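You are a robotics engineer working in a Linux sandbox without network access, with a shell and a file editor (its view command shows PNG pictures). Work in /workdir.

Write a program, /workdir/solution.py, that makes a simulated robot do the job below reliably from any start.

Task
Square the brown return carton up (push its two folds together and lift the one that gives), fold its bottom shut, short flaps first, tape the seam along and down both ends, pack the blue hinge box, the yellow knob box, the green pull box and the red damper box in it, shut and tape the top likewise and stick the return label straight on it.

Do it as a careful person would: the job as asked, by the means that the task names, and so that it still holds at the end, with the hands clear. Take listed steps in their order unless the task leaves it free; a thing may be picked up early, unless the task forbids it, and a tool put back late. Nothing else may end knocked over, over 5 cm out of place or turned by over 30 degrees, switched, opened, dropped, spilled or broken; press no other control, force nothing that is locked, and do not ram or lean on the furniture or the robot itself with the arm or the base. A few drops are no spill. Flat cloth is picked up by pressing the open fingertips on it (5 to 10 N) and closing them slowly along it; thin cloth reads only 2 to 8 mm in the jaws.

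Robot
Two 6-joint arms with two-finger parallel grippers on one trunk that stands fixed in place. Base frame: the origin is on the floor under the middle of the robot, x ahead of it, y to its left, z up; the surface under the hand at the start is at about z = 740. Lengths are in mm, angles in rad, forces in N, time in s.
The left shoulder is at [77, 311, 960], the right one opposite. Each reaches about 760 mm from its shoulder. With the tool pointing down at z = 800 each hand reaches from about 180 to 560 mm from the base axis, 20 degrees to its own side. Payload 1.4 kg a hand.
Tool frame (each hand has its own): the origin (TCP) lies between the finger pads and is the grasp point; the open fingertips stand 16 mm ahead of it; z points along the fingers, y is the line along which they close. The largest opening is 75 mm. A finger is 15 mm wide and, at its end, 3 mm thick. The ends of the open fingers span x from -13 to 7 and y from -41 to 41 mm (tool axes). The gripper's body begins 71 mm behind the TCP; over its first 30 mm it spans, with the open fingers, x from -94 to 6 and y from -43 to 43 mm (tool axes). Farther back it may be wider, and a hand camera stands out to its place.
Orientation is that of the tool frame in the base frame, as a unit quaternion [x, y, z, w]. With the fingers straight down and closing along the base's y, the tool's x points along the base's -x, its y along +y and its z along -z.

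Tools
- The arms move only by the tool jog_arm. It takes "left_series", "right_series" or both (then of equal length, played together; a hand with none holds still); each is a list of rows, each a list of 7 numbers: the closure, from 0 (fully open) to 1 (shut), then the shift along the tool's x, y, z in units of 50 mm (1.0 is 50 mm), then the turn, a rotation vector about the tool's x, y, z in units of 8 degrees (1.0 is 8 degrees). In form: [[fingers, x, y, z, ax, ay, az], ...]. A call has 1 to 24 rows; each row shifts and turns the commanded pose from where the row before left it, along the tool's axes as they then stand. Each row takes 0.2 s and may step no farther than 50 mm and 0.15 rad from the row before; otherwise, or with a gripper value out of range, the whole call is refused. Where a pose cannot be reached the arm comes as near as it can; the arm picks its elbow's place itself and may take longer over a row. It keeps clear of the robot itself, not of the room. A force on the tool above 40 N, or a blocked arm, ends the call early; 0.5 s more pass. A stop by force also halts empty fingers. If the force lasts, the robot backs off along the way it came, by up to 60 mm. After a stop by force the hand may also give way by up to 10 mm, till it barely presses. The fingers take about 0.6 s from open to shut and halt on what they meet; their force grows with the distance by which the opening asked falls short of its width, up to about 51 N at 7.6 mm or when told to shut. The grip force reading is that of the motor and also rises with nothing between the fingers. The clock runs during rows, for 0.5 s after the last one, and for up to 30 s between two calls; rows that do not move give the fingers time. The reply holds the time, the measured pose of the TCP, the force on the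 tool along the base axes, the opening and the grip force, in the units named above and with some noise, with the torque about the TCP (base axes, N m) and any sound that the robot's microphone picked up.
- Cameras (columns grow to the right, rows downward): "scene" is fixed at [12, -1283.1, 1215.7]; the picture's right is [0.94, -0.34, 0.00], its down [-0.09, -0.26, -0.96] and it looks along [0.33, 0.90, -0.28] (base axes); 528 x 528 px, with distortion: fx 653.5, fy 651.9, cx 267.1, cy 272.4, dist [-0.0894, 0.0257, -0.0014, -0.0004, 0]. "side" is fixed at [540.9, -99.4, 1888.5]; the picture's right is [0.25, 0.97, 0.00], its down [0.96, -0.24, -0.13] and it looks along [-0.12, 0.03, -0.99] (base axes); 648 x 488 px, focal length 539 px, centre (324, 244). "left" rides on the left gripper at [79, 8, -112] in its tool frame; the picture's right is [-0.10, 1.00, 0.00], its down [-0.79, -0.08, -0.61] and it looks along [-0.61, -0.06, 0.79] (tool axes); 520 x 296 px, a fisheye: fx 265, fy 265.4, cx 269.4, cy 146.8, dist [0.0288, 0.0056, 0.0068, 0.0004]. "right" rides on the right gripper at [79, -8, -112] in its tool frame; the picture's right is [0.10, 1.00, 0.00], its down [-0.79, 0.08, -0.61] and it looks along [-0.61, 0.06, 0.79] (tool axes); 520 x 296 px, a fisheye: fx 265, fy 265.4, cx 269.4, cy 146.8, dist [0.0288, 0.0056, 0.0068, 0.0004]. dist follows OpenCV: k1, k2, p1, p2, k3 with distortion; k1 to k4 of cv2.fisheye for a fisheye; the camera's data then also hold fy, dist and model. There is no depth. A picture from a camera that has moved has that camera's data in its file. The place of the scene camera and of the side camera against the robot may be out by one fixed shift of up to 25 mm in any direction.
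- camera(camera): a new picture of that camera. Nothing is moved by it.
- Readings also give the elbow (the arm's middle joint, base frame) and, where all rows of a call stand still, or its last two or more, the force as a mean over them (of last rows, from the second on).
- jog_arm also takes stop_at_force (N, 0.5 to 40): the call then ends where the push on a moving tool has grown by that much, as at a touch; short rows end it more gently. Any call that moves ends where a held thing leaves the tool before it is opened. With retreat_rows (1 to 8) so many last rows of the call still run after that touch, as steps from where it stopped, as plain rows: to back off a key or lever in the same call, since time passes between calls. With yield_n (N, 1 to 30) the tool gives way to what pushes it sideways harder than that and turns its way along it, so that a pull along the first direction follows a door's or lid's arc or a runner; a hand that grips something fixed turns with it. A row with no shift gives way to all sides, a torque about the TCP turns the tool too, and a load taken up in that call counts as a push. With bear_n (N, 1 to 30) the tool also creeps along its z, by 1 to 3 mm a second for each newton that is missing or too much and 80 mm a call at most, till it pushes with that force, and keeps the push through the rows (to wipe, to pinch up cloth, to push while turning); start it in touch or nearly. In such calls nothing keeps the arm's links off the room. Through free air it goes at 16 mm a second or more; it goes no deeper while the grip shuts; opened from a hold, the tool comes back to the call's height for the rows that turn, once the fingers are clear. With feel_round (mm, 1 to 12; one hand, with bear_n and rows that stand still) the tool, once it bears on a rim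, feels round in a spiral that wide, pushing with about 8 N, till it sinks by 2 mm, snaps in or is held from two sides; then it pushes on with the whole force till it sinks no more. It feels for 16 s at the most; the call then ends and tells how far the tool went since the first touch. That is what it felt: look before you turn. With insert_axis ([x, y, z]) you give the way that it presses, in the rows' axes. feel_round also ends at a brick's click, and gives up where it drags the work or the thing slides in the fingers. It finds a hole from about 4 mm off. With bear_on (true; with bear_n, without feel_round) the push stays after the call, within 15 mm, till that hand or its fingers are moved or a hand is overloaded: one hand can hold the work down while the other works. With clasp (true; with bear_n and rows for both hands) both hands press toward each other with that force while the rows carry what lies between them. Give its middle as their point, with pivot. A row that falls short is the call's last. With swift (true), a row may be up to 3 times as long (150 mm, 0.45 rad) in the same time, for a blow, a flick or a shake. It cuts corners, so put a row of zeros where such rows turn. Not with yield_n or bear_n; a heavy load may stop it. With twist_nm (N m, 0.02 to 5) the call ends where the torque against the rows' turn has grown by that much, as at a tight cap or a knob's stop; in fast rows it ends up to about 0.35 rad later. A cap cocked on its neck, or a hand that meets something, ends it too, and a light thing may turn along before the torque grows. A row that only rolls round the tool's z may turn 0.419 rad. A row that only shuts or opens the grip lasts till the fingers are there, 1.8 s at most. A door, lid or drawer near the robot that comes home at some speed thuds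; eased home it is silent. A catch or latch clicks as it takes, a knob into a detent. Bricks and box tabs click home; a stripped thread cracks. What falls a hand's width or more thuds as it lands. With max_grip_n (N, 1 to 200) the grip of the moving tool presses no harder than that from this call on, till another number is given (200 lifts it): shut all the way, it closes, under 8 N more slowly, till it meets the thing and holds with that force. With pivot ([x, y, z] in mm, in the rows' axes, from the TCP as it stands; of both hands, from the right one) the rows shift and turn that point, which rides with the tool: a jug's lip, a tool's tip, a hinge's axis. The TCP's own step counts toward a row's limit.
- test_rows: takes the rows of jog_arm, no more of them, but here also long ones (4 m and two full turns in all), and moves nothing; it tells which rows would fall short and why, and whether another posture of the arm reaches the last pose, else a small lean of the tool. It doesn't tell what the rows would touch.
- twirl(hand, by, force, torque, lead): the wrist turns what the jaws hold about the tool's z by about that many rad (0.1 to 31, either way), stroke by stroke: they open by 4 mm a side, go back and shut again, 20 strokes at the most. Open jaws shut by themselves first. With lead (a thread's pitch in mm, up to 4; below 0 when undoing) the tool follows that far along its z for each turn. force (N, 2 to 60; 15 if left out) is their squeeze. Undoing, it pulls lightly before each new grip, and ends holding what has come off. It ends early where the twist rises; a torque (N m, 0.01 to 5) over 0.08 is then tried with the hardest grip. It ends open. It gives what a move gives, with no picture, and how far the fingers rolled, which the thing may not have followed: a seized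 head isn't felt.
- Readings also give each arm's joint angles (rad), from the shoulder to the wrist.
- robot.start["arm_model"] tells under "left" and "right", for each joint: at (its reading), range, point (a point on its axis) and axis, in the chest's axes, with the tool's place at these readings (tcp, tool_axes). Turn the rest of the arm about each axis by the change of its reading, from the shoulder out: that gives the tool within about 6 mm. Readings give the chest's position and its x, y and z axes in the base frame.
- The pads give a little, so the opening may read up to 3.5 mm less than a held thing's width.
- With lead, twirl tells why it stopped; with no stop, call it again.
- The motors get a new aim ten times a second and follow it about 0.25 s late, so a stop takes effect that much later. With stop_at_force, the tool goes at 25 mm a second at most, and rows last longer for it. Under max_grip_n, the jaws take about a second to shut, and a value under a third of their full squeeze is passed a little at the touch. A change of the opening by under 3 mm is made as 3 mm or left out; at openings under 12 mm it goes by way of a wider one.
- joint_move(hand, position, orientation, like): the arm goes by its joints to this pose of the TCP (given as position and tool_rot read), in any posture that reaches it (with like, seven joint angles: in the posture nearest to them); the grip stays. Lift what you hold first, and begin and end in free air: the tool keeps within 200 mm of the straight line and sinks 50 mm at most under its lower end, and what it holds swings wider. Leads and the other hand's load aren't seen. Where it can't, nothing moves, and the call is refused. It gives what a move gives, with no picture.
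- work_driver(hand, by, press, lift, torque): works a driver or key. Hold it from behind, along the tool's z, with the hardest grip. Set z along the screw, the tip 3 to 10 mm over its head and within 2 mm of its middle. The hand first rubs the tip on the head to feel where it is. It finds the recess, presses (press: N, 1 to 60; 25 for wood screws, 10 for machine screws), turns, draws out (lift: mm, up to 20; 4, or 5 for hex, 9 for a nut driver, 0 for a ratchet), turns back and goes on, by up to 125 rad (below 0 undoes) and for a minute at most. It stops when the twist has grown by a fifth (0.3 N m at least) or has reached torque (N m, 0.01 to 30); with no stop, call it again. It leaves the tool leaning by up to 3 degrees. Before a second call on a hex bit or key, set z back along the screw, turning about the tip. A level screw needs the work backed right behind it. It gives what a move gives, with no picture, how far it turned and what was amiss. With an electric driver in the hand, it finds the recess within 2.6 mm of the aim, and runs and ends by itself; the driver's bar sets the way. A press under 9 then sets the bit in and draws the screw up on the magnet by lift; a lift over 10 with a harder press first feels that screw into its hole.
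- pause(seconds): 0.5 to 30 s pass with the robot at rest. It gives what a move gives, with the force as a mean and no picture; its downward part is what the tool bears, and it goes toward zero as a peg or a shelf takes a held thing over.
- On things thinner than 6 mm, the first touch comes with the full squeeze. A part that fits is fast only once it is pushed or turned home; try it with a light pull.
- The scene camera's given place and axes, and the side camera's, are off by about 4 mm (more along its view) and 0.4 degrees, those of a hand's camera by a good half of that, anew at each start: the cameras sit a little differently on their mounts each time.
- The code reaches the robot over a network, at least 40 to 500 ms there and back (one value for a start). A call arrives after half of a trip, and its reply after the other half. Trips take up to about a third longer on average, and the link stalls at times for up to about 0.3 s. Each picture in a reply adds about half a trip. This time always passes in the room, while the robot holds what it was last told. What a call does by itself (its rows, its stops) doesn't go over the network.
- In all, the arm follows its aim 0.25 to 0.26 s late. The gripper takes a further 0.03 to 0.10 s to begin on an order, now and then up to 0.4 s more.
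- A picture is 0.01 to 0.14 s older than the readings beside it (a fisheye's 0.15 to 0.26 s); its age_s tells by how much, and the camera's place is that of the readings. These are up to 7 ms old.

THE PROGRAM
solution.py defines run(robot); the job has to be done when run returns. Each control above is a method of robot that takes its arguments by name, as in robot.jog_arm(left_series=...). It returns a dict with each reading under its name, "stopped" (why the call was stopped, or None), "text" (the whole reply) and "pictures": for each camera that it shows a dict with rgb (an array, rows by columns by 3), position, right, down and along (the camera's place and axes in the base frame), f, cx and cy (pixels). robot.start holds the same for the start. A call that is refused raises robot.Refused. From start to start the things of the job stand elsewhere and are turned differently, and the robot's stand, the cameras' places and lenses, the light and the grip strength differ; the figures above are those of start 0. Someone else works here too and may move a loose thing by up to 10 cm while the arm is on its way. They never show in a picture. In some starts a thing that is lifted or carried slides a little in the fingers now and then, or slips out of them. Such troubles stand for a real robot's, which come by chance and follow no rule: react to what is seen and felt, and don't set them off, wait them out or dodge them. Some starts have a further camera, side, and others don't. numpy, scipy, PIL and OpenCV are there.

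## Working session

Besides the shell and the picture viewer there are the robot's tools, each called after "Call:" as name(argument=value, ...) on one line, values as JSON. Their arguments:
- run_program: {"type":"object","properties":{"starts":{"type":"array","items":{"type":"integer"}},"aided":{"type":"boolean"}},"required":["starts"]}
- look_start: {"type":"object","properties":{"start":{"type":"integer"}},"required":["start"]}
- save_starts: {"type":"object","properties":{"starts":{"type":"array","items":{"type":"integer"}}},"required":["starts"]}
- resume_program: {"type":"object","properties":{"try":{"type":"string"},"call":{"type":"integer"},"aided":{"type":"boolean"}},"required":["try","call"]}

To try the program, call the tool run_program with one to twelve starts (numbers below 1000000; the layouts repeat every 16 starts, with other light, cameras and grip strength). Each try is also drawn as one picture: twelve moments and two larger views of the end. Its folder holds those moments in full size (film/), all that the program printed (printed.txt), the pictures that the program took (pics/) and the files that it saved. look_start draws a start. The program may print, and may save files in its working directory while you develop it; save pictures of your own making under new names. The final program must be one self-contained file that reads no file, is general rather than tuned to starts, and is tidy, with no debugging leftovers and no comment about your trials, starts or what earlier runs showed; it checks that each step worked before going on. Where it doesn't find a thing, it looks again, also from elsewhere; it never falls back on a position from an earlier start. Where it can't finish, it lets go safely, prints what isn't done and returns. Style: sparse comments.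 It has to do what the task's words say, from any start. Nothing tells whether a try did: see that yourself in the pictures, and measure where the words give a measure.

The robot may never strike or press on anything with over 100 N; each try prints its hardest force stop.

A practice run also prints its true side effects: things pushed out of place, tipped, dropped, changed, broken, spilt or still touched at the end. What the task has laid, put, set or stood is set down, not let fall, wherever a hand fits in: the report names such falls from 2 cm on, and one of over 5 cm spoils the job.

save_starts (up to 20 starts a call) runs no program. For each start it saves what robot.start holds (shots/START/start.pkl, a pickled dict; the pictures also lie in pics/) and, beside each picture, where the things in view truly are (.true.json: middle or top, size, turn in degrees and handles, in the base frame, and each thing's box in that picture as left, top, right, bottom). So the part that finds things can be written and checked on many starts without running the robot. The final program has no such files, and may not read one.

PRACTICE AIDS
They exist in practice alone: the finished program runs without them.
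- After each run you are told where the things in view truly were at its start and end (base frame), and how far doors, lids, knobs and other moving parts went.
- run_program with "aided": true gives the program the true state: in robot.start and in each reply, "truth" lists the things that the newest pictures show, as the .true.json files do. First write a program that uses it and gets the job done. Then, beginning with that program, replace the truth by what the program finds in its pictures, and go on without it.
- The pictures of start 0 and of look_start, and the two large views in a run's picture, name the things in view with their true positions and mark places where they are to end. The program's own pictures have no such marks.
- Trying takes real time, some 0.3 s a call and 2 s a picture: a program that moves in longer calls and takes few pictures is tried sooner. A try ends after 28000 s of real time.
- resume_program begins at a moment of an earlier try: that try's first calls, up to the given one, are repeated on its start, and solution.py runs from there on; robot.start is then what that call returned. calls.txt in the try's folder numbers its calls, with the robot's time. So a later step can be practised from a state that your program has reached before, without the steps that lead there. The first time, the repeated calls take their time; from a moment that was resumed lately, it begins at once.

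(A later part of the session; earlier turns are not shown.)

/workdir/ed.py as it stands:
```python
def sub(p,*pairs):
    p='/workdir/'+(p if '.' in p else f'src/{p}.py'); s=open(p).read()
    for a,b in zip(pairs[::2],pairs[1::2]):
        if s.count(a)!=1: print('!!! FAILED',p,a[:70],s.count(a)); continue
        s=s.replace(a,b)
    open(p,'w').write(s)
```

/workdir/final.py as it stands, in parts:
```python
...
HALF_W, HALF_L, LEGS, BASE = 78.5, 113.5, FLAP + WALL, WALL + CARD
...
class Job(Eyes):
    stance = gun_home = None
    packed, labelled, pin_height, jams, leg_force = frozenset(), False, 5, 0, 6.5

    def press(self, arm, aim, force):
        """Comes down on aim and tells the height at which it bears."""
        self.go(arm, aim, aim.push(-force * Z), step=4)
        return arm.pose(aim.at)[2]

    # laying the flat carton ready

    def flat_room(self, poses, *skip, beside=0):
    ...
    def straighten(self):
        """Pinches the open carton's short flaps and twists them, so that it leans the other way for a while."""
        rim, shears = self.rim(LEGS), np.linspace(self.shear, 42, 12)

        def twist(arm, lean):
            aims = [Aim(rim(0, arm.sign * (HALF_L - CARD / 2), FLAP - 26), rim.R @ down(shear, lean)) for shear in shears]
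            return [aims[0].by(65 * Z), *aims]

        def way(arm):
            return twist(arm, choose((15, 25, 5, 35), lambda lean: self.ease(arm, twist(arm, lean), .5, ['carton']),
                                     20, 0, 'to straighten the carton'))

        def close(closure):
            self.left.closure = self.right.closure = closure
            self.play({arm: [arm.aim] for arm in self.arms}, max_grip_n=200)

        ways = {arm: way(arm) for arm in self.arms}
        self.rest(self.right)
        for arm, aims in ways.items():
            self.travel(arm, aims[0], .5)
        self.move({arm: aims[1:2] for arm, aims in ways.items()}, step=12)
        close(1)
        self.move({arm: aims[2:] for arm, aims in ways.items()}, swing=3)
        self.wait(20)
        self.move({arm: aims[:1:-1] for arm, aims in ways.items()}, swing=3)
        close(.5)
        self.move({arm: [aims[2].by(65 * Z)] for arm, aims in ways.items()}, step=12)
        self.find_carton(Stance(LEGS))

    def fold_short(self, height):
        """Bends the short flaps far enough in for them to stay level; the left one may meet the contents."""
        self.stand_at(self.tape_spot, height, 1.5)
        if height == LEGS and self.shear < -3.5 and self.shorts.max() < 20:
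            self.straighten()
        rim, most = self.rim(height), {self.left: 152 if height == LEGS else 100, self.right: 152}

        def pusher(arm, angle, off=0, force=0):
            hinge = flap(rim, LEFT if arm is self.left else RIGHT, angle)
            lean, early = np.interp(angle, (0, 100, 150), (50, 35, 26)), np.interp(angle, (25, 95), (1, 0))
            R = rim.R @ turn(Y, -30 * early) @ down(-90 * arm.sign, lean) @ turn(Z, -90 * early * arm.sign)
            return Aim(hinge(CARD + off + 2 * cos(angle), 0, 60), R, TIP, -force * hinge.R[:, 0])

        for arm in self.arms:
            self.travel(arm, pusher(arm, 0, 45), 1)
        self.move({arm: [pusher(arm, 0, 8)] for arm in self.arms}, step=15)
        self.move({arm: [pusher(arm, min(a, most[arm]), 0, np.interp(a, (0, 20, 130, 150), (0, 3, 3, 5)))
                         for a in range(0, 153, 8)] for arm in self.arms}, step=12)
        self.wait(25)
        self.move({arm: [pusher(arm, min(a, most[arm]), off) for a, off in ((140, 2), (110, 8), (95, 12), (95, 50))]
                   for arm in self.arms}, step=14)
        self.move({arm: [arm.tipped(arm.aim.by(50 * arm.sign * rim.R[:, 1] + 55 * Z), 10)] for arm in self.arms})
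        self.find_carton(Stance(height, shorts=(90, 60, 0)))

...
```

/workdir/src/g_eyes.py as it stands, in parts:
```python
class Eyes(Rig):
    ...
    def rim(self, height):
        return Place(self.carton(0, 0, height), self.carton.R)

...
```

```bash
cd /workdir && python3 - <<'EOF'
from ed import sub
sub('h_job', """        if height == LEGS and self.shear < -3.5 and self.shorts.max() < 20:
            self.straighten()
""", """        if height == LEGS and self.shear < -3.5 and self.shorts.max() < 20 and not self.twisted:
            self.straighten()
""")
sub('h_job', """        rim, shears = self.rim(LEGS), np.linspace(self.shear, 42, 12)
""", """        rim, shears, self.twisted = self.rim(LEGS), np.linspace(self.shear, 42, 12), True
""")
sub('h_job', "    packed, labelled, pin_height, jams, leg_force = frozenset(), False, 5, 0, 6.5\n", "    packed, labelled, twisted = frozenset(), False, False\n    pin_height, jams, leg_force = 5, 0, 6.5\n")
EOF
python3 mk.py && python3 mk_final.py && python3 -m py_compile final.py && cp final.py solution.py && cp final.py final_159.py && cp -r src src_159 && python3 -m pyflakes final.py 2>&1 | head; grep -n "def find_carton" -A50 src/g_eyes.py; ls runs | tail -30
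```

```text
python3.13: No module named pyflakes
273:    def find_carton(self, *stances):
274-        """Looks at the squared carton from both sides and takes the stance that fits best."""
275-        middle = self.carton(0, 0, 80 if stances[0].lying else stances[0].height - 40)
276-        for count, near, steep, enough in ((3, 370, 40, .52), (4, 400, 30, .48), (5, 320, 20, .44)):
277-            self.views = self.each(self.arms, lambda arm: self.circle(arm, middle, count, near, near + 110, steep))
278-            x, quality, stance = max(((*self.fit_shell(self.views, s), s) for s in stances), key=lambda found: found[1])
279-            self.report_shell(self.views, x, quality, *stance[:4])
280-            if quality > enough:
281-                break
282-        else:
283-            raise Trouble('the carton is not to be seen')
284-        self.stance, self.shear, self.longs, self.shorts = stance, x[3], x[4::2], x[5::2]
285-        if stance.lying:
286-            self.carton_lies(place(x[0], x[1], TABLE, x[2]), stance.height, x[3])
287-        else:
288-            self.carton_stands(place(x[0], x[1], TABLE, x[2]), stance.height, FLAP * cos(x[4:].min()) + 4)
289-
290-    def rim(self, height):
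291-        return Place(self.carton(0, 0, height), self.carton.R)
292-
293-    def tape_shown(self, height):
294-        """The shares of the seam, the right end and the left end on which the last views show tape."""
295-        top, shares = self.rim(height + CARD), []
296-        for normal, start, end in ((Z, -105 * Y, 105 * Y), *[(s * Y, vec(0, s * HALF_L, -10), vec(0, s * HALF_L, -36)) for s in (-1, 1)]):
297-            points = top(np.linspace(start, end, 20)[:, None] + np.outer((-58, -8, 8, 58), X))
298-            shown, covered = np.zeros((2, len(points)), bool)
299-            for view in self.views:
300-                tone, seen = view.sample(view.tone, view.project(points))
301-                orange, seen = tone @ (0, 1, 1), seen.all(1) & (unit(view.eye.p - points[:, 0]) @ top.R @ normal > .25)
302-                shown |= seen
303-                covered |= seen & (orange[:, 1:3].min(1) - orange[:, ::3].mean(1) > .14)
304-            shares.append((covered | ~shown).mean())
305-        self.note('tape', I(100 * vec(*shares)))
306-        return shares
307-
308-    def check_under(self, view, block):
309-        """Checks in a view from above, with block masked, that the open carton stands where it was found."""
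310-        old, angles = self.carton, np.c_[self.longs, self.shorts].ravel()
311-        view.hide([block])
312-        x, quality = fit([view], lambda x: shell(np.r_[x, self.shear, angles], BASE, False),
313-                         [(*old(0, y, 0)[:2], old.yaw) for y in (0, -50, 50)], (30, 30, 9), ON_WOOD, creases=.6)
314-        off = np.r_[old.local(vec(*x[:2], TABLE))[:2], x[2] - old.yaw]
315-        self.note('under', I(off), round(quality, 2))
316-        if (quality < .3 or (np.abs(off) > (8, 32, 4)).any()) and self.doubts(old):
317-            raise Trouble('the carton has moved')
318-
319-    def box_inside(self, name, view):
320-        """Whether the box's colour shows in the carton; the brightest spots there count as white."""
321-        tone, seen = view.sample(view.tone, view.project(self.carton(np.stack(np.mgrid[-68:69, -104:105, 50:51], -1)[:, :, 0])))
322-        tone = tone[seen]
323-        area = LOOKS[name].likeness(tone - tone[tone[:, 0] >= np.percentile(tone[:, 0], 96)].mean(0)).sum()
142_start159
142_start160
143_start161
143_start162
143_start163
143_start164
143_start165
143_start166
143_start167
143_start168
143_start169
143_start170
143_start171
143_start172
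144_start161
144_start162
145_start161
146_start162
147_start161
148_start162
149_start161
150_start162
151_start161
152_start162
153_start162
154_start162
155_start162
156_start162
157_start162
158_start162
```

```bash
cd /workdir && grep -n "Stance = \|class Stance" -A6 final.py | head -20; python3 endsheet.py 143 11; python3 -c "
from PIL import Image; print(Image.open('v/a.png').size)"; cat endsheet.py lastpics.py
```

```text
890:Stance = namedtuple('Stance', 'height lying shorts longs shears', defaults=(False, (0,), (0,), (0,)))
891-SHUT = False, (90,), (90,)
892-SPRUNG = Stance(LEGS, True, shears=(0, -20, -38, -54, -68, -80))
893-
894-
895-def shell(x, height, lying):
896-    """The squared carton's plates; x holds x, y, yaw, its shear and the angles of its upper flaps."""
runs/143_start161/film/11_1578s.png (400, 640, 3)
runs/143_start162/film/11_1079s.png (400, 640, 3)
runs/143_start163/film/11_2378s.png (400, 640, 3)
runs/143_start164/film/11_2514s.png (400, 640, 3)
runs/143_start165/film/11_2366s.png (400, 640, 3)
runs/143_start166/film/11_2154s.png (400, 640, 3)
runs/143_start167/film/11_2318s.png (400, 640, 3)
runs/143_start168/film/11_2268s.png (400, 640, 3)
runs/143_start169/film/11_2449s.png (400, 640, 3)
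runs/143_start170/film/11_2511s.png (400, 640, 3)
runs/143_start171/film/11_2283s.png (400, 640, 3)
runs/143_start172/film/11_2316s.png (400, 640, 3)
(1920, 1440)
import sys,glob,cv2,numpy as np
run=sys.argv[1]; k=sys.argv[2]
ims=[]
for d in sorted(glob.glob(f'runs/{run}_start*')):
    f=sorted(glob.glob(d+f'/film/{k}_*.png'))[-1]
    im=cv2.imread(f); print(f,im.shape)
    im=cv2.resize(im,(480,480),interpolation=cv2.INTER_AREA)
    cv2.putText(im,d.split('_')[-1],(3,18),0,.6,(0,255,0),2); ims.append(im)
while len(ims)%4: ims.append(ims[0]*0)
cv2.imwrite('v/a.png',np.vstack([np.hstack(ims[i:i+4]) for i in range(0,len(ims),4)]))
import sys,glob,cv2,numpy as np,re
run=sys.argv[1]; n=int(sys.argv[2]); starts=sys.argv[3:]
rows=[]
for s in starts:
    d=glob.glob(f'runs/{run}_start{s}')[0]
    fs=sorted(glob.glob(d+'/pics/*.png'),key=lambda f:int(re.match(r'\d+',f.split('/')[-1]).group()))
    ims=[]
    for f in fs[-n:]:
        im=cv2.imread(f); im=cv2.resize(im,(390,222),interpolation=cv2.INTER_AREA)
        cv2.putText(im,s+' '+f.split('/')[-1][:-4],(3,15),0,.5,(0,255,0),2); ims.append(im)
    rows.append(np.hstack(ims))
cv2.imwrite('v/a.png',np.vstack(rows))
```

View /workdir/v/a.png

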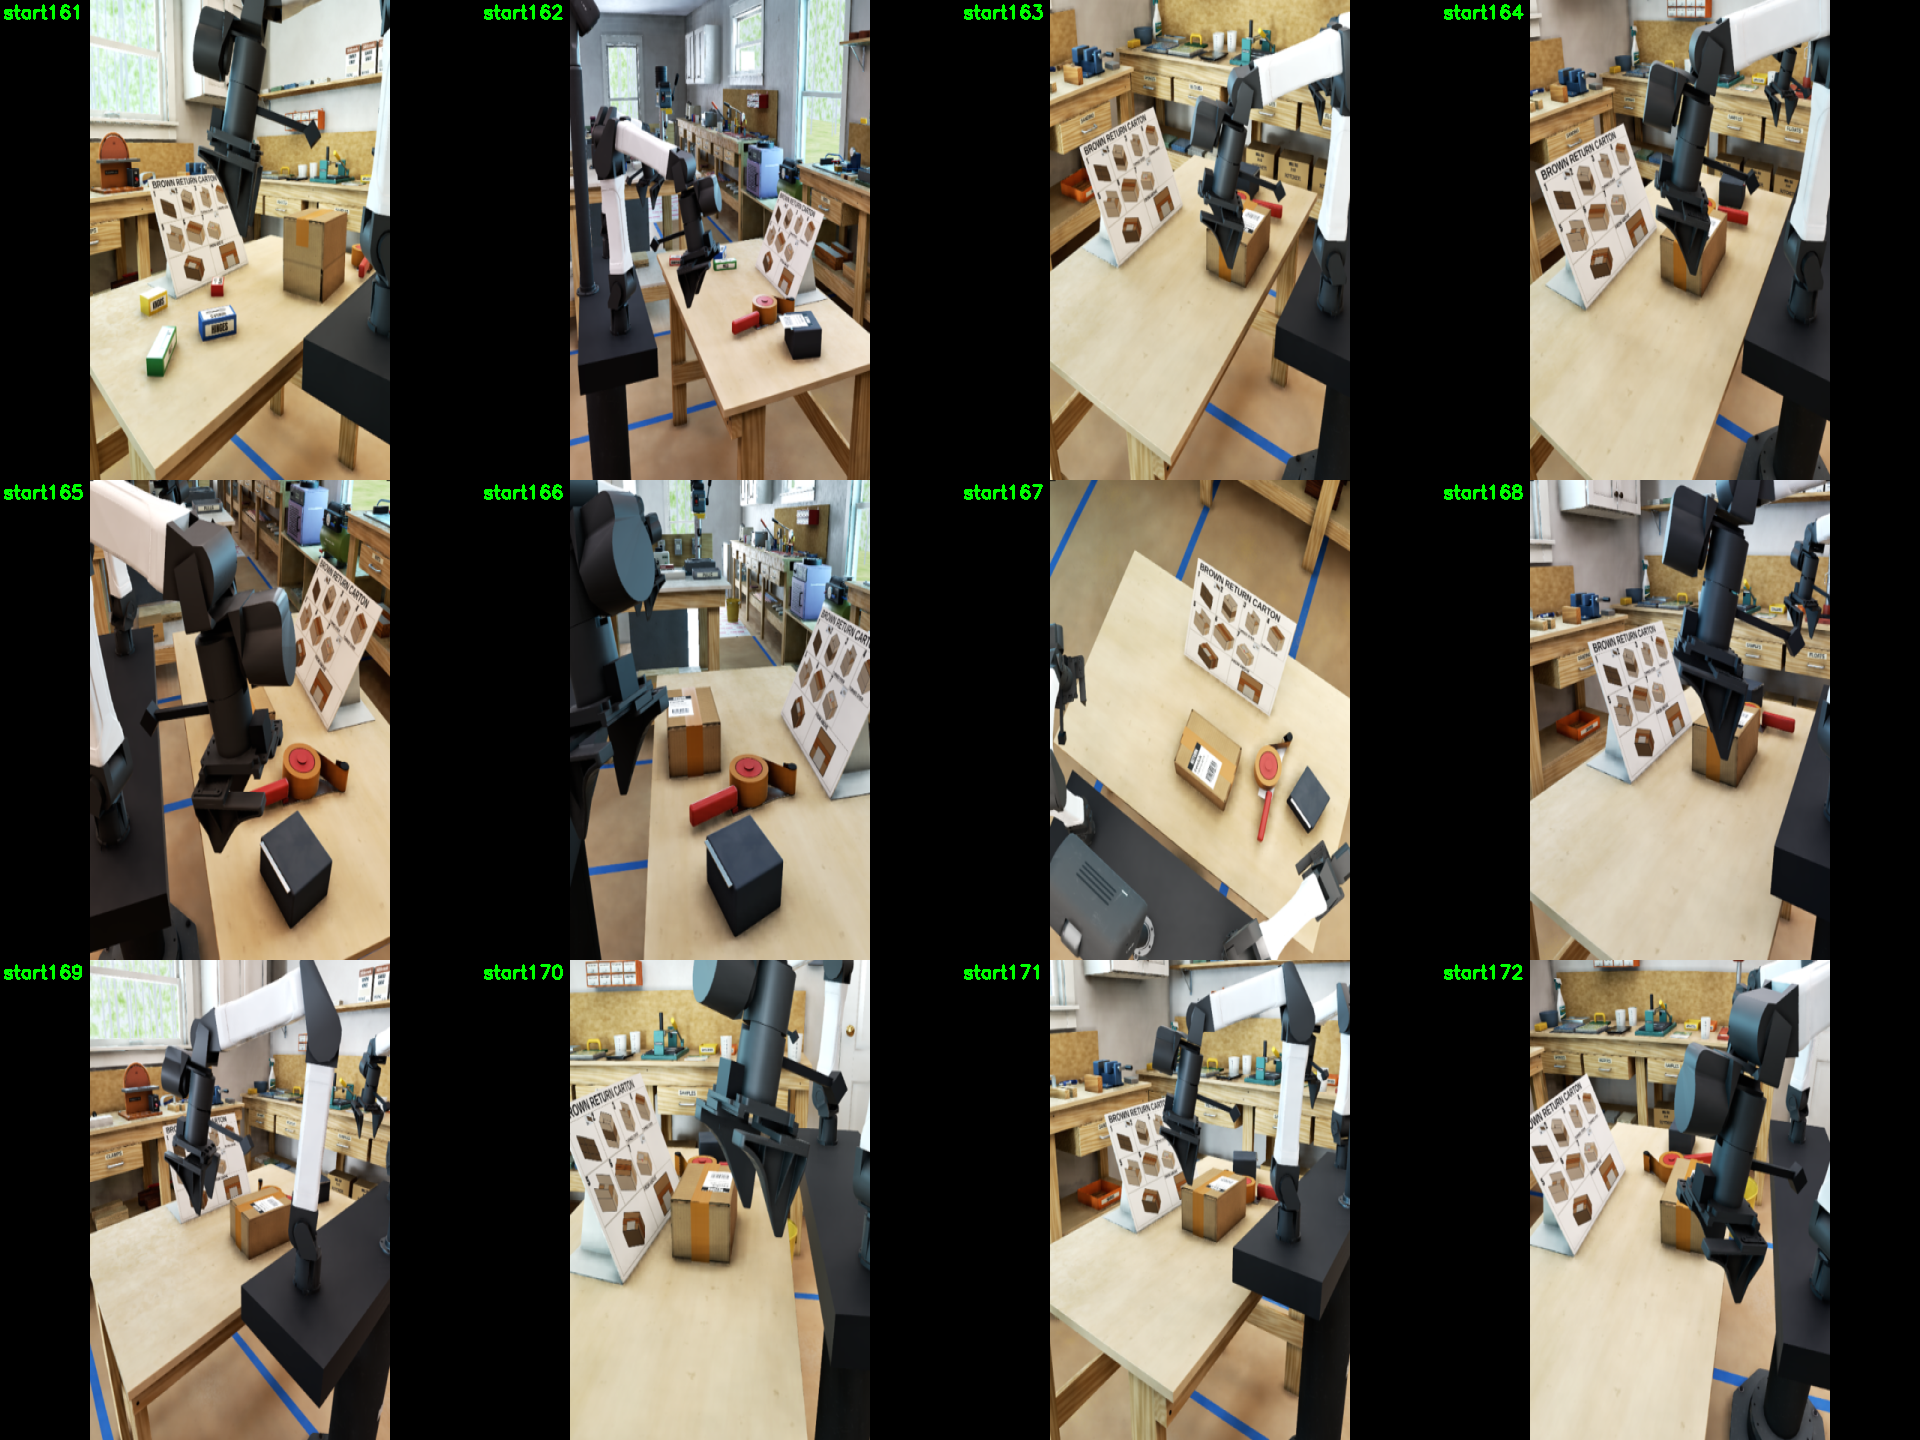

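```bash
cd /workdir && cmp final.py solution.py && grep -n "note(\|\.st(\|tell()\|report_" solution.py | head
```

```text
(no output)
```

Call:
run_program(starts=[173,174,175,176,177,178,179,180,181,182,183,184])

```text
start 173: the program ran to its end; ended at 2565 s after 1264 calls; force stops 0; side effects: none; picture: runs/159_start173/film.png
truly, at the start (base frame, mm): brown return carton middle [371.0, 115.0, 742.0], turned -94.0 degrees; blue hinge box middle [349.0, 321.0, 759.0], turned 55.0 degrees; brown return carton inside top [326.0, 119.0, 818.0], turned -94.0 degrees; yellow knob box middle [324.0, 516.0, 759.0], turned -161.0 degrees; green pull box middle [555.0, 361.0, 755.0], turned 11.0 degrees; red damper box middle [472.0, 525.0, 754.0], turned 67.0 degrees; return label middle [551.0, -436.0, 815.0], turned -65.0 degrees; brown return carton back bottom flap middle [271.0, -27.0, 751.0], turned to 0.0 degrees (shut 90.0, open 0.0); brown return carton back wall middle [359.0, -34.0, 751.0], turned to 178.0 degrees (shut 90.0, open 0.0); brown return carton front bottom flap middle [282.0, 122.0, 742.0], turned to 0.0 degrees (shut 90.0, open 0.0); brown return carton left bottom flap middle [289.0, 157.0, 748.0], turned to 0.0 degrees (shut 90.0, open 0.0); brown return carton back top flap middle [448.0, -41.0, 751.0], turned to 0.0 degrees (shut 90.0, open 0.0); brown return carton left wall middle [373.0, 150.0, 748.0], turned to 2.0 degrees (shut 90.0, open 0.0); brown return carton front top flap middle [459.0, 109.0, 742.0], turned to 0.0 degrees (shut 90.0, open 0.0); brown return carton left top flap middle [458.0, 144.0, 748.0], turned to 0.0 degrees (shut 90.0, open 0.0); red tape gun middle [502.0, -266.0,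 769.0], turned -4.0 degrees
truly, at the end (base frame, mm): brown return carton middle [518.0, -15.0, 792.0], turned -88.0 degrees; blue hinge box middle [475.0, -4.0, 766.0], turned -89.0 degrees; yellow knob box middle [489.0, -1.0, 804.0], turned 91.0 degrees; green pull box middle [410.0, -4.0, 762.0], turned -89.0 degrees; red damper box middle [415.0, -4.0, 791.0], turned -89.0 degrees; return label middle [410.0, -19.0, 845.0], turned 1.0 degrees; label feeder middle [575.0, -425.0, 777.0], turned -65.0 degrees; red tape gun middle [500.0, -267.0, 769.0], turned -4.0 degrees; brown return carton right wall middle [444.0, -129.0, 792.0], turned to 89.7 degrees (shut 90.0, open 0.0); brown return carton right top flap middle [443.0, -91.0, 837.0], turned to 93.9 degrees (shut 90.0, open 0.0); brown return carton left wall middle [438.0, 94.0, 792.0], turned to 89.7 degrees (shut 90.0, open 0.0)
truly, parts that move: brown return carton back bottom flap turns from 90 (shut) to 0 (open) degrees: 0 at the start, -9.3 to 90.8 on the way, 90 at the end; brown return carton back wall turns from 90 (shut) to 0 (open) degrees: 178 at the start, 47.4 to 178 on the way, 90.3 at the end; brown return carton front bottom flap turns from 90 (shut) to 0 (open) degrees: 0 at the start, -1.1 to 90.7 on the way, 90 at the end; brown return carton left bottom flap turns from 90 (shut) to 0 (open) degrees: 0 at the start, 0 to 154.7 on the way, 89.7 at the end; brown return carton back top flap turns from 90 (shut) to 0 (open) degrees: 0 at the start, -1.3 to 90.5 on the way, 90.2 at the end; brown return carton left wall turns from 90 (shut) to 0 (open) degrees: 2 at the start, 2 to 132.6 on the way, 89.7 at the end; brown return carton front top flap turns from 90 (shut) to 0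 (open) degrees: 0 at the start, -9.7 to 90.4 on the way, 90.2 at the end; brown return carton left top flap turns from 90 (shut) to 0 (open) degrees: 0 at the start, -2.9 to 101 on the way, 89.9 at the end
The carton is packed, taped and labelled.

start 174: the program ran to its end; ended at 2136 s after 1280 calls; force stops 0; side effects: none; picture: runs/159_start174/film.png
truly, at the start (base frame, mm): brown return carton middle [460.0, 101.0, 742.0], turned -102.0 degrees; blue hinge box middle [371.0, 365.0, 759.0], turned -2.0 degrees; brown return carton inside top [416.0, 110.0, 818.0], turned -102.0 degrees; yellow knob box middle [491.0, 294.0, 759.0], turned 118.0 degrees; green pull box middle [617.0, 329.0, 755.0], turned -30.0 degrees; red damper box middle [679.0, 219.0, 754.0], turned 100.0 degrees; return label middle [680.0, -436.0, 815.0], turned -89.0 degrees; brown return carton back bottom flap middle [342.0, -27.0, 751.0], turned to 0.0 degrees (shut 90.0, open 0.0); brown return carton left bottom flap middle [384.0, 153.0, 748.0], turned to 0.0 degrees (shut 90.0, open 0.0); brown return carton front bottom flap middle [373.0, 120.0, 742.0], turned to 0.0 degrees (shut 90.0, open 0.0); brown return carton back wall middle [429.0, -45.0, 751.0], turned to 178.0 degrees (shut 90.0, open 0.0); brown return carton left wall middle [467.0, 136.0, 748.0], turned to 2.0 degrees (shut 90.0, open 0.0); brown return carton back top flap middle [516.0, -64.0, 751.0], turned to 0.0 degrees (shut 90.0, open 0.0); brown return carton left top flap middle [550.0, 118.0, 748.0], turned to 0.0 degrees (shut 90.0, open 0.0); brown return carton front top flap middle [547.0, 83.0, 742.0], turned to 0.0 degrees (shut 90.0, open 0.0); red tape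 gun middle [517.0, -265.0, 769.0], turned 4.0 degrees
truly, at the end (base frame, mm): brown return carton middle [515.0, -23.0, 792.0], turned -91.0 degrees; blue hinge box middle [477.0, -8.0, 765.0], turned -92.0 degrees; brown return carton inside top [439.0, -21.0, 748.0], turned -91.0 degrees; yellow knob box middle [484.0, -10.0, 803.0], turned -93.0 degrees; green pull box middle [406.0, -9.0, 762.0], turned -91.0 degrees; red damper box middle [406.0, -8.0, 791.0], turned -91.0 degrees; return label middle [398.0, -21.0, 845.0], turned -1.0 degrees; red tape gun middle [508.0, -267.0, 769.0], turned 4.0 degrees; brown return carton right wall middle [437.0, -132.0, 792.0], turned to 90.6 degrees (shut 90.0, open 0.0); brown return carton right top flap middle [438.0, -94.0, 837.0], turned to 93.6 degrees (shut 90.0, open 0.0); brown return carton left wall middle [440.0, 91.0, 792.0], turned to 90.6 degrees (shut 90.0, open 0.0)
truly, parts that move: brown return carton back bottom flap turns from 90 (shut) to 0 (open) degrees: 0 at the start, -10.5 to 90.6 on the way, 90 at the end; brown return carton left bottom flap turns from 90 (shut) to 0 (open) degrees: 0 at the start, 0 to 154.2 on the way, 89.7 at the end; brown return carton front bottom flap turns from 90 (shut) to 0 (open) degrees: 0 at the start, -0.9 to 90.7 on the way, 90 at the end; brown return carton back wall turns from 90 (shut) to 0 (open) degrees: 178 at the start, 46.7 to 178 on the way, 89.4 at the end; brown return carton left wall turns from 90 (shut) to 0 (open) degrees: 2 at the start, 2 to 133.3 on the way, 90.6 at the end; brown return carton back top flap turns from 90 (shut) to 0 (open) degrees: 0 at the start, -2.4 to 90.5 on the way, 90.2 at the end; brown return carton left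 top flap turns from 90 (shut) to 0 (open) degrees: 0 at the start, -3.5 to 100.9 on the way, 89.9 at the end; brown return carton front top flap turns from 90 (shut) to 0 (open) degrees: 0 at the start, -11.1 to 90.4 on the way, 90.2 at the end
The carton is packed, taped and labelled.

start 175: the program ran to its end; ended at 2149 s after 1212 calls; force stops 0; side effects: none; picture: runs/159_start175/film.png
truly, at the start (base frame, mm): brown return carton middle [440.0, 160.0, 742.0], turned -90.0 degrees; blue hinge box middle [363.0, 513.0, 759.0], turned -101.0 degrees; brown return carton inside top [395.0, 160.0, 818.0], turned -90.0 degrees; yellow knob box middle [456.0, 558.0, 759.0], turned 101.0 degrees; green pull box middle [642.0, 350.0, 755.0], turned -172.0 degrees; red damper box middle [511.0, 418.0, 754.0], turned 86.0 degrees; return label middle [525.0, -355.0, 815.0], turned -90.0 degrees; brown return carton back bottom flap middle [351.0, 10.0, 751.0], turned to 0.0 degrees (shut 90.0, open 0.0); brown return carton back wall middle [440.0, 10.0, 751.0], turned to 178.0 degrees (shut 90.0, open 0.0); brown return carton front bottom flap middle [351.0, 160.0, 742.0], turned to 0.0 degrees (shut 90.0, open 0.0); brown return carton left bottom flap middle [355.0, 195.0, 748.0], turned to 0.0 degrees (shut 90.0, open 0.0); brown return carton left wall middle [440.0, 195.0, 748.0], turned to 2.0 degrees (shut 90.0, open 0.0); brown return carton back top flap middle [529.0, 10.0, 751.0], turned to 0.0 degrees (shut 90.0, open 0.0); brown return carton front top flap middle [529.0, 160.0, 742.0], turned to 0.0 degrees (shut 90.0, open 0.0); red tape gun middle [474.0, -206.0, 769.0], turned 10.0 degrees; brown return carton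 left top flap middle [525.0, 195.0, 748.0], turned to 0.0 degrees (shut 90.0, open 0.0)
truly, at the end (base frame, mm): brown return carton middle [521.0, 41.0, 792.0], turned -90.0 degrees; blue hinge box middle [486.0, 50.0, 766.0], turned 88.0 degrees; brown return carton inside top [444.0, 41.0, 748.0], turned -90.0 degrees; yellow knob box middle [489.0, 54.0, 804.0], turned -92.0 degrees; green pull box middle [409.0, 53.0, 762.0], turned 91.0 degrees; red damper box middle [414.0, 53.0, 791.0], turned -91.0 degrees; return label middle [408.0, 41.0, 845.0], turned -1.0 degrees; label feeder middle [551.0, -355.0, 777.0], turned -90.0 degrees; red tape gun middle [471.0, -204.0, 769.0], turned 10.0 degrees; brown return carton left wall middle [444.0, 154.0, 792.0], turned to 90.6 degrees (shut 90.0, open 0.0); brown return carton left top flap middle [444.0, 116.0, 839.0], turned to 89.9 degrees (shut 90.0, open 0.0); brown return carton left bottom flap middle [444.0, 116.0, 745.0], turned to 89.7 degrees (shut 90.0, open 0.0)
truly, parts that move: brown return carton back bottom flap turns from 90 (shut) to 0 (open) degrees: 0 at the start, -10 to 90.6 on the way, 90 at the end; brown return carton back wall turns from 90 (shut) to 0 (open) degrees: 178 at the start, 45 to 178 on the way, 89.4 at the end; brown return carton front bottom flap turns from 90 (shut) to 0 (open) degrees: 0 at the start, -1.1 to 90.7 on the way, 90 at the end; brown return carton left bottom flap turns from 90 (shut) to 0 (open) degrees: 0 at the start, 0 to 154.7 on the way, 89.7 at the end; brown return carton left wall turns from 90 (shut) to 0 (open) degrees: 2 at the start, 2 to 135 on the way, 90.6 at the end; brown return carton back top flap turns from 90 (shut) to 0 (open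) degrees: 0 at the start, -0.9 to 90.4 on the way, 90.2 at the end; brown return carton front top flap turns from 90 (shut) to 0 (open) degrees: 0 at the start, -7.2 to 90.4 on the way, 90.2 at the end; brown return carton left top flap turns from 90 (shut) to 0 (open) degrees: 0 at the start, -1.5 to 100.9 on the way, 89.9 at the end
The carton is packed, taped and labelled.

start 176: the program ran to its end; ended at 2220 s after 1333 calls; force stops 0; side effects: none; picture: runs/159_start176/film.png
truly, at the start (base frame, mm): brown return carton middle [417.0, -74.0, 742.0], turned -14.0 degrees; blue hinge box middle [365.0, 320.0, 759.0], turned 141.0 degrees; brown return carton inside top [406.0, -117.0, 818.0], turned -14.0 degrees; yellow knob box middle [632.0, 295.0, 759.0], turned -140.0 degrees; green pull box middle [611.0, 143.0, 755.0], turned -161.0 degrees; red damper box middle [434.0, 185.0, 754.0], turned -39.0 degrees; return label middle [471.0, -536.0, 815.0], turned -78.0 degrees; brown return carton left bottom flap middle [362.0, -148.0, 748.0], turned to 0.0 degrees (shut 90.0, open 0.0); brown return carton front bottom flap middle [395.0, -160.0, 742.0], turned to 0.0 degrees (shut 90.0, open 0.0); brown return carton left wall middle [383.0, -66.0, 748.0], turned to 2.0 degrees (shut 90.0, open 0.0); red tape gun middle [468.0, -315.0, 769.0], turned -12.0 degrees; brown return carton back bottom flap middle [540.0, -197.0, 751.0], turned to 0.0 degrees (shut 90.0, open 0.0); brown return carton left top flap middle [404.0, 17.0, 748.0], turned to 0.0 degrees (shut 90.0, open 0.0); brown return carton back wall middle [562.0, -111.0, 751.0], turned to 178.0 degrees (shut 90.0, open 0.0); brown return carton front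 top flap middle [439.0, 12.0, 742.0], turned to 0.0 degrees (shut 90.0, open 0.0); brown return carton right bottom flap middle [575.0, -202.0, 744.0], turned to -0.0 degrees (shut 90.0, open 0.0)
truly, at the end (base frame, mm): brown return carton middle [517.0, -22.0, 792.0], turned -89.0 degrees; blue hinge box middle [477.0, -7.0, 765.0], turned 91.0 degrees; brown return carton inside top [441.0, -23.0, 748.0], turned -89.0 degrees; yellow knob box middle [490.0, -19.0, 802.0], turned 91.0 degrees; green pull box middle [406.0, -9.0, 762.0], turned 91.0 degrees; red damper box middle [411.0, -7.0, 791.0], turned -89.0 degrees; return label middle [405.0, -22.0, 845.0], turned 0.0 degrees; label feeder middle [496.0, -530.0, 777.0], turned -78.0 degrees; red tape gun middle [466.0, -313.0, 769.0], turned -12.0 degrees; brown return carton right wall middle [442.0, -133.0, 792.0], turned to 91.1 degrees (shut 90.0, open 0.0); brown return carton right top flap middle [442.0, -95.0, 836.0], turned to 94.1 degrees (shut 90.0, open 0.0); brown return carton left wall middle [439.0, 91.0, 792.0], turned to 91.1 degrees (shut 90.0, open 0.0)
truly, parts that move: brown return carton left bottom flap turns from 90 (shut) to 0 (open) degrees: 0 at the start, 0 to 154.4 on the way, 89.7 at the end; brown return carton front bottom flap turns from 90 (shut) to 0 (open) degrees: 0 at the start, -1.1 to 90.6 on the way, 90 at the end; brown return carton left wall turns from 90 (shut) to 0 (open) degrees: 2 at the start, 2 to 134.8 on the way, 91.1 at the end; brown return carton back bottom flap turns from 90 (shut) to 0 (open) degrees: 0 at the start, -10.4 to 90.6 on the way, 90 at the end; brown return carton left top flap turns from 90 (shut) to 0 (open) degrees: 0 at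 the start, -1.9 to 100.8 on the way, 89.9 at the end; brown return carton back wall turns from 90 (shut) to 0 (open) degrees: 178 at the start, 45.2 to 178 on the way, 88.9 at the end; brown return carton front top flap turns from 90 (shut) to 0 (open) degrees: 0 at the start, -10.4 to 90.4 on the way, 90.2 at the end; brown return carton right bottom flap turns from 90 (shut) to 0 (open) degrees: -0 at the start, -0 to 154 on the way, 89.7 at the end
The carton is packed, taped and labelled.

start 177: the program ran to its end; ended at 2231 s after 1372 calls; force stops 0; side effects: none; picture: runs/159_start177/film.png
truly, at the start (base frame, mm): brown return carton middle [509.0, 154.0, 742.0], turned -93.0 degrees; blue hinge box middle [502.0, 345.0, 759.0], turned 64.0 degrees; brown return carton inside top [464.0, 156.0, 818.0], turned -93.0 degrees; yellow knob box middle [750.0, 413.0, 759.0], turned 97.0 degrees; green pull box middle [523.0, 512.0, 755.0], turned -48.0 degrees; red damper box middle [682.0, 186.0, 754.0], turned 134.0 degrees; return label middle [572.0, -398.0, 815.0], turned -61.0 degrees; brown return carton back bottom flap middle [413.0, 9.0, 751.0], turned to 0.0 degrees (shut 90.0, open 0.0); brown return carton right bottom flap middle [416.0, -27.0, 744.0], turned to -0.0 degrees (shut 90.0, open 0.0); brown return carton front bottom flap middle [420.0, 158.0, 742.0], turned to 0.0 degrees (shut 90.0, open 0.0); brown return carton back wall middle [502.0, 5.0, 751.0], turned to 178.0 degrees (shut 90.0, open 0.0); brown return carton right wall middle [501.0, -31.0, 744.0], turned to 2.0 degrees (shut 90.0, open 0.0); brown return carton left bottom flap middle [425.0, 193.0, 748.0], turned to 0.0 degrees (shut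 90.0, open 0.0); brown return carton left wall middle [510.0, 189.0, 748.0], turned to 2.0 degrees (shut 90.0, open 0.0); brown return carton right top flap middle [585.0, -34.0, 744.0], turned to -0.0 degrees (shut 90.0, open 0.0); brown return carton back top flap middle [591.0, 1.0, 751.0], turned to 0.0 degrees (shut 90.0, open 0.0)
truly, at the end (base frame, mm): brown return carton middle [507.0, -25.0, 792.0], turned -90.0 degrees; blue hinge box middle [468.0, -13.0, 766.0], turned -91.0 degrees; brown return carton inside top [431.0, -25.0, 748.0], turned -90.0 degrees; yellow knob box middle [476.0, -8.0, 804.0], turned 88.0 degrees; green pull box middle [396.0, -8.0, 762.0], turned 90.0 degrees; red damper box middle [401.0, -12.0, 791.0], turned 89.0 degrees; return label middle [397.0, -24.0, 845.0], turned -1.0 degrees; label feeder middle [595.0, -386.0, 777.0], turned -61.0 degrees; brown return carton right wall middle [430.0, -134.0, 792.0], turned to 91.9 degrees (shut 90.0, open 0.0); brown return carton right top flap middle [432.0, -96.0, 837.0], turned to 93.7 degrees (shut 90.0, open 0.0); brown return carton left wall middle [431.0, 89.0, 792.0], turned to 91.9 degrees (shut 90.0, open 0.0)
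truly, parts that move: brown return carton back bottom flap turns from 90 (shut) to 0 (open) degrees: 0 at the start, -10.9 to 90.5 on the way, 90 at the end; brown return carton right bottom flap turns from 90 (shut) to 0 (open) degrees: -0 at the start, -0 to 154.6 on the way, 89.7 at the end; brown return carton front bottom flap turns from 90 (shut) to 0 (open) degrees: 0 at the start, -1.2 to 90.5 on the way, 90 at the end; brown return carton back wall turns from 90 (shut) to 0 (open) degrees: 178 at the start, 45.5 to 178 on the way, 88.1 at the end; brown return carton right wall turns from 90 (shut) to 0 (open) degrees: 2 at the start, 2 to 134.5 on the way, 91.9 at the end; brown return carton left bottom flap turns from 90 (shut) to 0 (open) degrees: 0 at the start, 0 to 154.6 on the way, 89.7 at the end; brown return carton left wall turns from 90 (shut) to 0 (open) degrees: 2 at the start, 2 to 134.5 on the way, 91.9 at the end; brown return carton right top flap turns from 90 (shut) to 0 (open) degrees: -0 at the start, -0.8 to 154.3 on the way, 93.7 at the end
The carton is packed, taped and labelled.

start 178: the program ran to its end; ended at 2333 s after 1284 calls; force stops 0; side effects: none; picture: runs/159_start178/film.png
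truly, at the start (base frame, mm): brown return carton middle [481.0, 154.0, 742.0], turned -81.0 degrees; blue hinge box middle [693.0, 468.0, 759.0], turned -124.0 degrees; brown return carton inside top [437.0, 148.0, 818.0], turned -81.0 degrees; yellow knob box middle [566.0, 566.0, 759.0], turned 174.0 degrees; green pull box middle [677.0, 343.0, 755.0], turned -7.0 degrees; red damper box middle [432.0, 487.0, 754.0], turned 161.0 degrees; return label middle [706.0, -369.0, 815.0], turned -103.0 degrees; brown return carton back bottom flap middle [416.0, -7.0, 751.0], turned to 0.0 degrees (shut 90.0, open 0.0); brown return carton left bottom flap middle [391.0, 176.0, 748.0], turned to 0.0 degrees (shut 90.0, open 0.0); brown return carton right bottom flap middle [425.0, -41.0, 744.0], turned to -0.0 degrees (shut 90.0, open 0.0); brown return carton left wall middle [475.0, 189.0, 748.0], turned to 2.0 degrees (shut 90.0, open 0.0); brown return carton front bottom flap middle [393.0, 141.0, 742.0], turned to 0.0 degrees (shut 90.0, open 0.0); brown return carton back wall middle [503.0, 6.0, 751.0], turned to 178.0 degrees (shut 90.0, open 0.0); brown return carton left top flap middle [559.0, 202.0, 748.0], turned to 0.0 degrees (shut 90.0, open 0.0); brown return carton right wall middle [509.0, -29.0, 744.0], turned to 2.0 degrees (shut 90.0, open 0.0); brown return carton front top flap middle [568.0, 168.0, 742.0], turned to 0.0 degrees (shut 90.0, open 0.0)
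truly, at the end (base frame, mm): brown return carton middle [512.0, -23.0, 792.0], turned -91.0 degrees; blue hinge box middle [472.0, -11.0, 766.0], turned 90.0 degrees; brown return carton inside top [435.0, -22.0, 748.0], turned -91.0 degrees; yellow knob box middle [480.0, -6.0, 804.0], turned 89.0 degrees; green pull box middle [402.0, -7.0, 762.0], turned -92.0 degrees; red damper box middle [403.0, -4.0, 791.0], turned 89.0 degrees; return label middle [403.0, -22.0, 845.0], turned -1.0 degrees; brown return carton right wall middle [433.0, -133.0, 792.0], turned to 91.0 degrees (shut 90.0, open 0.0); brown return carton right top flap middle [434.0, -95.0, 837.0], turned to 93.7 degrees (shut 90.0, open 0.0); brown return carton left wall middle [436.0, 91.0, 792.0], turned to 91.0 degrees (shut 90.0, open 0.0)
truly, parts that move: brown return carton back bottom flap turns from 90 (shut) to 0 (open) degrees: 0 at the start, -9 to 90.5 on the way, 90 at the end; brown return carton left bottom flap turns from 90 (shut) to 0 (open) degrees: 0 at the start, 0 to 154 on the way, 89.7 at the end; brown return carton right bottom flap turns from 90 (shut) to 0 (open) degrees: -0 at the start, -0 to 154.1 on the way, 89.7 at the end; brown return carton left wall turns from 90 (shut) to 0 (open) degrees: 2 at the start, 2 to 135 on the way, 91 at the end; brown return carton front bottom flap turns from 90 (shut) to 0 (open) degrees: 0 at the start, -1.1 to 90.6 on the way, 90 at the end; brown return carton back wall turns from 90 (shut) to 0 (open) degrees: 178 at the start, 45 to 178 on the way, 89 at the end; brown return carton left top flap turns from 90 (shut) to 0 (open) degrees: 0 at the start, -1.5 to 101 on the way, 89.9 at the end; brown return carton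 right wall turns from 90 (shut) to 0 (open) degrees: 2 at the start, 2 to 135 on the way, 91 at the end
The carton is packed, taped and labelled.

start 179: the program ran to its end; ended at 2331 s after 1336 calls; force stops 0; side effects: none; picture: runs/159_start179/film.png
truly, at the start (base frame, mm): brown return carton middle [490.0, 210.0, 742.0], turned -90.0 degrees; blue hinge box middle [374.0, 375.0, 759.0], turned 23.0 degrees; brown return carton inside top [445.0, 210.0, 818.0], turned -90.0 degrees; yellow knob box middle [459.0, 564.0, 759.0], turned 80.0 degrees; green pull box middle [540.0, 372.0, 755.0], turned -173.0 degrees; red damper box middle [612.0, 566.0, 754.0], turned 46.0 degrees; return label middle [575.0, -305.0, 815.0], turned -90.0 degrees; brown return carton back bottom flap middle [401.0, 60.0, 751.0], turned to 0.0 degrees (shut 90.0, open 0.0); brown return carton right bottom flap middle [405.0, 25.0, 744.0], turned to -0.0 degrees (shut 90.0, open 0.0); brown return carton front bottom flap middle [401.0, 210.0, 742.0], turned to 0.0 degrees (shut 90.0, open 0.0); brown return carton back wall middle [490.0, 60.0, 751.0], turned to 178.0 degrees (shut 90.0, open 0.0); brown return carton left bottom flap middle [405.0, 245.0, 748.0], turned to 0.0 degrees (shut 90.0, open 0.0); brown return carton left wall middle [490.0, 245.0, 748.0], turned to 2.0 degrees (shut 90.0, open 0.0); brown return carton back top flap middle [579.0, 60.0, 751.0], turned to 0.0 degrees (shut 90.0, open 0.0); red tape gun middle [524.0, -156.0, 769.0], turned 10.0 degrees; brown return carton front top flap middle [579.0, 210.0, 742.0], turned to 0.0 degrees (shut 90.0, open 0.0)
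truly, at the end (base frame, mm): brown return carton middle [520.0, 78.0, 792.0], turned -91.0 degrees; blue hinge box middle [478.0, 93.0, 766.0], turned -92.0 degrees; brown return carton inside top [443.0, 80.0, 748.0], turned -91.0 degrees; yellow knob box middle [487.0, 92.0, 804.0], turned -92.0 degrees; green pull box middle [409.0, 92.0, 762.0], turned 89.0 degrees; red damper box middle [415.0, 92.0, 791.0], turned -91.0 degrees; return label middle [408.0, 82.0, 845.0], turned -2.0 degrees; brown return carton left wall middle [445.0, 194.0, 792.0], turned to 91.5 degrees (shut 90.0, open 0.0); brown return carton left top flap middle [444.0, 155.0, 839.0], turned to 89.9 degrees (shut 90.0, open 0.0); brown return carton left bottom flap middle [444.0, 155.0, 745.0], turned to 89.7 degrees (shut 90.0, open 0.0); label feeder middle [601.0, -305.0, 777.0], turned -90.0 degrees; brown return carton back top flap middle [405.0, 84.0, 843.0], turned to 90.2 degrees (shut 90.0, open 0.0); brown return carton back wall middle [367.0, 85.0, 792.0], turned to 88.5 degrees (shut 90.0, open 0.0)
truly, parts that move: brown return carton back bottom flap turns from 90 (shut) to 0 (open) degrees: 0 at the start, -7.9 to 90.5 on the way, 90 at the end; brown return carton right bottom flap turns from 90 (shut) to 0 (open) degrees: -0 at the start, -0 to 154.2 on the way, 89.7 at the end; brown return carton front bottom flap turns from 90 (shut) to 0 (open) degrees: 0 at the start, -1.1 to 90.6 on the way, 90 at the end; brown return carton back wall turns from 90 (shut) to 0 (open) degrees: 178 at the start, 46.2 to 178 on the way, 88.5 at the end; brown return carton left bottom flap turns from 90 (shut) to 0 (open) degrees: 0 at the start, 0 to 154.7 on the way, 89.7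 at the end; brown return carton left wall turns from 90 (shut) to 0 (open) degrees: 2 at the start, 2 to 133.8 on the way, 91.5 at the end; brown return carton back top flap turns from 90 (shut) to 0 (open) degrees: 0 at the start, -0.5 to 90.3 on the way, 90.2 at the end; brown return carton front top flap turns from 90 (shut) to 0 (open) degrees: 0 at the start, -8.1 to 90.3 on the way, 90.2 at the end
The carton is packed, taped and labelled.

start 180: the program ran to its end; ended at 2127 s after 1244 calls; force stops 0; side effects: none; picture: runs/159_start180/film.png
truly, at the start (base frame, mm): brown return carton middle [378.0, 206.0, 742.0], turned -94.0 degrees; blue hinge box middle [480.0, 389.0, 759.0], turned -168.0 degrees; brown return carton inside top [334.0, 209.0, 818.0], turned -94.0 degrees; yellow knob box middle [427.0, 554.0, 759.0], turned 103.0 degrees; green pull box middle [358.0, 419.0, 755.0], turned -71.0 degrees; red damper box middle [560.0, 535.0, 754.0], turned -128.0 degrees; return label middle [431.0, -327.0, 815.0], turned -81.0 degrees; brown return carton back bottom flap middle [280.0, 62.0, 751.0], turned to 0.0 degrees (shut 90.0, open 0.0); brown return carton back wall middle [369.0, 56.0, 751.0], turned to 178.0 degrees (shut 90.0, open 0.0); brown return carton front bottom flap middle [290.0, 212.0, 742.0], turned to 0.0 degrees (shut 90.0, open 0.0); brown return carton back top flap middle [457.0, 51.0, 751.0], turned to 0.0 degrees (shut 90.0, open 0.0); brown return carton left bottom flap middle [296.0, 247.0, 748.0], turned to 0.0 degrees (shut 90.0, open 0.0); brown return carton left wall middle [381.0, 241.0, 748.0], turned to 2.0 degrees (shut 90.0, open 0.0); brown return carton front top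 flap middle [467.0, 200.0, 742.0], turned to 0.0 degrees (shut 90.0, open 0.0); red tape gun middle [481.0, -124.0, 769.0], turned 8.0 degrees; brown return carton left top flap middle [465.0, 235.0, 748.0], turned to 0.0 degrees (shut 90.0, open 0.0)
truly, at the end (base frame, mm): brown return carton middle [520.0, 118.0, 792.0], turned -90.0 degrees; blue hinge box middle [477.0, 131.0, 765.0], turned 90.0 degrees; brown return carton inside top [444.0, 118.0, 748.0], turned -90.0 degrees; yellow knob box middle [486.0, 130.0, 803.0], turned -91.0 degrees; green pull box middle [410.0, 133.0, 762.0], turned 90.0 degrees; red damper box middle [412.0, 133.0, 791.0], turned 91.0 degrees; return label middle [410.0, 114.0, 845.0], turned -1.0 degrees; label feeder middle [456.0, -323.0, 777.0], turned -81.0 degrees; brown return carton left wall middle [443.0, 229.0, 792.0], turned to 89.7 degrees (shut 90.0, open 0.0); brown return carton left top flap middle [443.0, 191.0, 839.0], turned to 89.9 degrees (shut 90.0, open 0.0); brown return carton back top flap middle [405.0, 117.0, 843.0], turned to 90.2 degrees (shut 90.0, open 0.0); brown return carton left bottom flap middle [443.0, 191.0, 745.0], turned to 89.7 degrees (shut 90.0, open 0.0); brown return carton back wall middle [367.0, 117.0, 792.0], turned to 90.3 degrees (shut 90.0, open 0.0); brown return carton front top flap middle [482.0, 118.0, 843.0], turned to 90.2 degrees (shut 90.0, open 0.0); brown return carton back bottom flap middle [405.0, 117.0, 742.0], turned to 90.0 degrees (shut 90.0, open 0.0)
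truly, parts that move: brown return carton back bottom flap turns from 90 (shut) to 0 (open) degrees: 0 at the start, -8.3 to 90.7 on the way, 90 at the end; brown return carton back wall turns from 90 (shut) to 0 (open) degrees: 178 at the start, 45 to 178 on the way, 90.3 at the end; brown return carton front bottom flap turns from 90 (shut) to 0 (open) degrees: 0 at the start, -1 to 90.8 on the way, 90 at the end; brown return carton back top flap turns from 90 (shut) to 0 (open) degrees: 0 at the start, -1 to 90.4 on the way, 90.2 at the end; brown return carton left bottom flap turns from 90 (shut) to 0 (open) degrees: 0 at the start, 0 to 154.6 on the way, 89.7 at the end; brown return carton left wall turns from 90 (shut) to 0 (open) degrees: 2 at the start, 2 to 135 on the way, 89.7 at the end; brown return carton front top flap turns from 90 (shut) to 0 (open) degrees: 0 at the start, -8 to 90.4 on the way, 90.2 at the end; brown return carton left top flap turns from 90 (shut) to 0 (open) degrees: 0 at the start, -3.9 to 100.6 on the way, 89.9 at the end
The carton is packed, taped and labelled.

start 181: the program ran to its end; ended at 2450 s after 1182 calls; force stops 0; side effects: none; picture: runs/159_start181/film.png
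truly, at the start (base frame, mm): blue hinge box middle [472.0, 442.0, 759.0], turned 97.0 degrees; brown return carton inside top [423.0, 134.0, 818.0], turned -88.0 degrees; yellow knob box middle [338.0, 335.0, 759.0], turned 26.0 degrees; green pull box middle [653.0, 244.0, 755.0], turned 67.0 degrees; red damper box middle [328.0, 497.0, 754.0], turned -33.0 degrees; return label middle [412.0, -404.0, 815.0], turned -74.0 degrees; brown return carton back bottom flap middle [384.0, -17.0, 751.0], turned to 0.0 degrees (shut 90.0, open 0.0); brown return carton right bottom flap middle [389.0, -52.0, 744.0], turned to -0.0 degrees (shut 90.0, open 0.0); brown return carton front bottom flap middle [379.0, 133.0, 742.0], turned to 0.0 degrees (shut 90.0, open 0.0); brown return carton back wall middle [473.0, -14.0, 751.0], turned to 178.0 degrees (shut 90.0, open 0.0); brown return carton left bottom flap middle [382.0, 168.0, 748.0], turned to 0.0 degrees (shut 90.0, open 0.0); brown return carton right wall middle [474.0, -49.0, 744.0], turned to 2.0 degrees (shut 90.0, open 0.0); brown return carton left wall middle [467.0, 171.0, 748.0], turned to 2.0 degrees (shut 90.0, open 0.0); brown return carton back top flap middle [562.0, -11.0, 751.0], turned to 0.0 degrees (shut 90.0, open 0.0); red tape gun middle [519.0, -200.0, 769.0], turned 5.0 degrees; brown return carton front top flap middle [557.0, 139.0, 742.0], turned to 0.0 degrees (shut 90.0, open 0.0)
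truly, at the end (base frame, mm): brown return carton middle [504.0, 21.0, 792.0], turned -88.0 degrees; blue hinge box middle [465.0, 36.0, 766.0], turned -87.0 degrees; brown return carton inside top [428.0, 18.0, 748.0], turned -88.0 degrees; green pull box middle [394.0, 27.0, 762.0], turned 92.0 degrees; red damper box middle [401.0, 37.0, 791.0], turned 91.0 degrees; return label middle [395.0, 22.0, 845.0], turned 0.0 degrees; label feeder middle [437.0, -397.0, 777.0], turned -74.0 degrees; brown return carton left wall middle [424.0, 132.0, 792.0], turned to 91.5 degrees (shut 90.0, open 0.0); brown return carton left top flap middle [424.0, 94.0, 839.0], turned to 89.9 degrees (shut 90.0, open 0.0); red tape gun middle [520.0, -197.0, 769.0], turned 4.0 degrees; brown return carton right wall middle [431.0, -91.0, 792.0], turned to 91.5 degrees (shut 90.0, open 0.0)
truly, parts that move: brown return carton back bottom flap turns from 90 (shut) to 0 (open) degrees: 0 at the start, -10.1 to 90.5 on the way, 90 at the end; brown return carton right bottom flap turns from 90 (shut) to 0 (open) degrees: -0 at the start, -0 to 153.9 on the way, 89.7 at the end; brown return carton front bottom flap turns from 90 (shut) to 0 (open) degrees: 0 at the start, -0.8 to 90.6 on the way, 90 at the end; brown return carton back wall turns from 90 (shut) to 0 (open) degrees: 178 at the start, 45.3 to 178 on the way, 88.5 at the end; brown return carton left bottom flap turns from 90 (shut) to 0 (open) degrees: 0 at the start, 0 to 154.5 on the way, 89.7 at the end; brown return carton right wall turns from 90 (shut) to 0 (open) degrees: 2 at the start, 2 to 134.7 on the way, 91.5 at the end; brown return carton left wall turns from 90 (shut) to 0 (open) degrees: 2 at the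 start, 2 to 134.7 on the way, 91.5 at the end; brown return carton back top flap turns from 90 (shut) to 0 (open) degrees: 0 at the start, -0.1 to 90.4 on the way, 90.2 at the end
The carton is packed, taped and labelled.

start 182: the program ran to its end; ended at 2196 s after 1287 calls; force stops 0; side effects: none; picture: runs/159_start182/film.png
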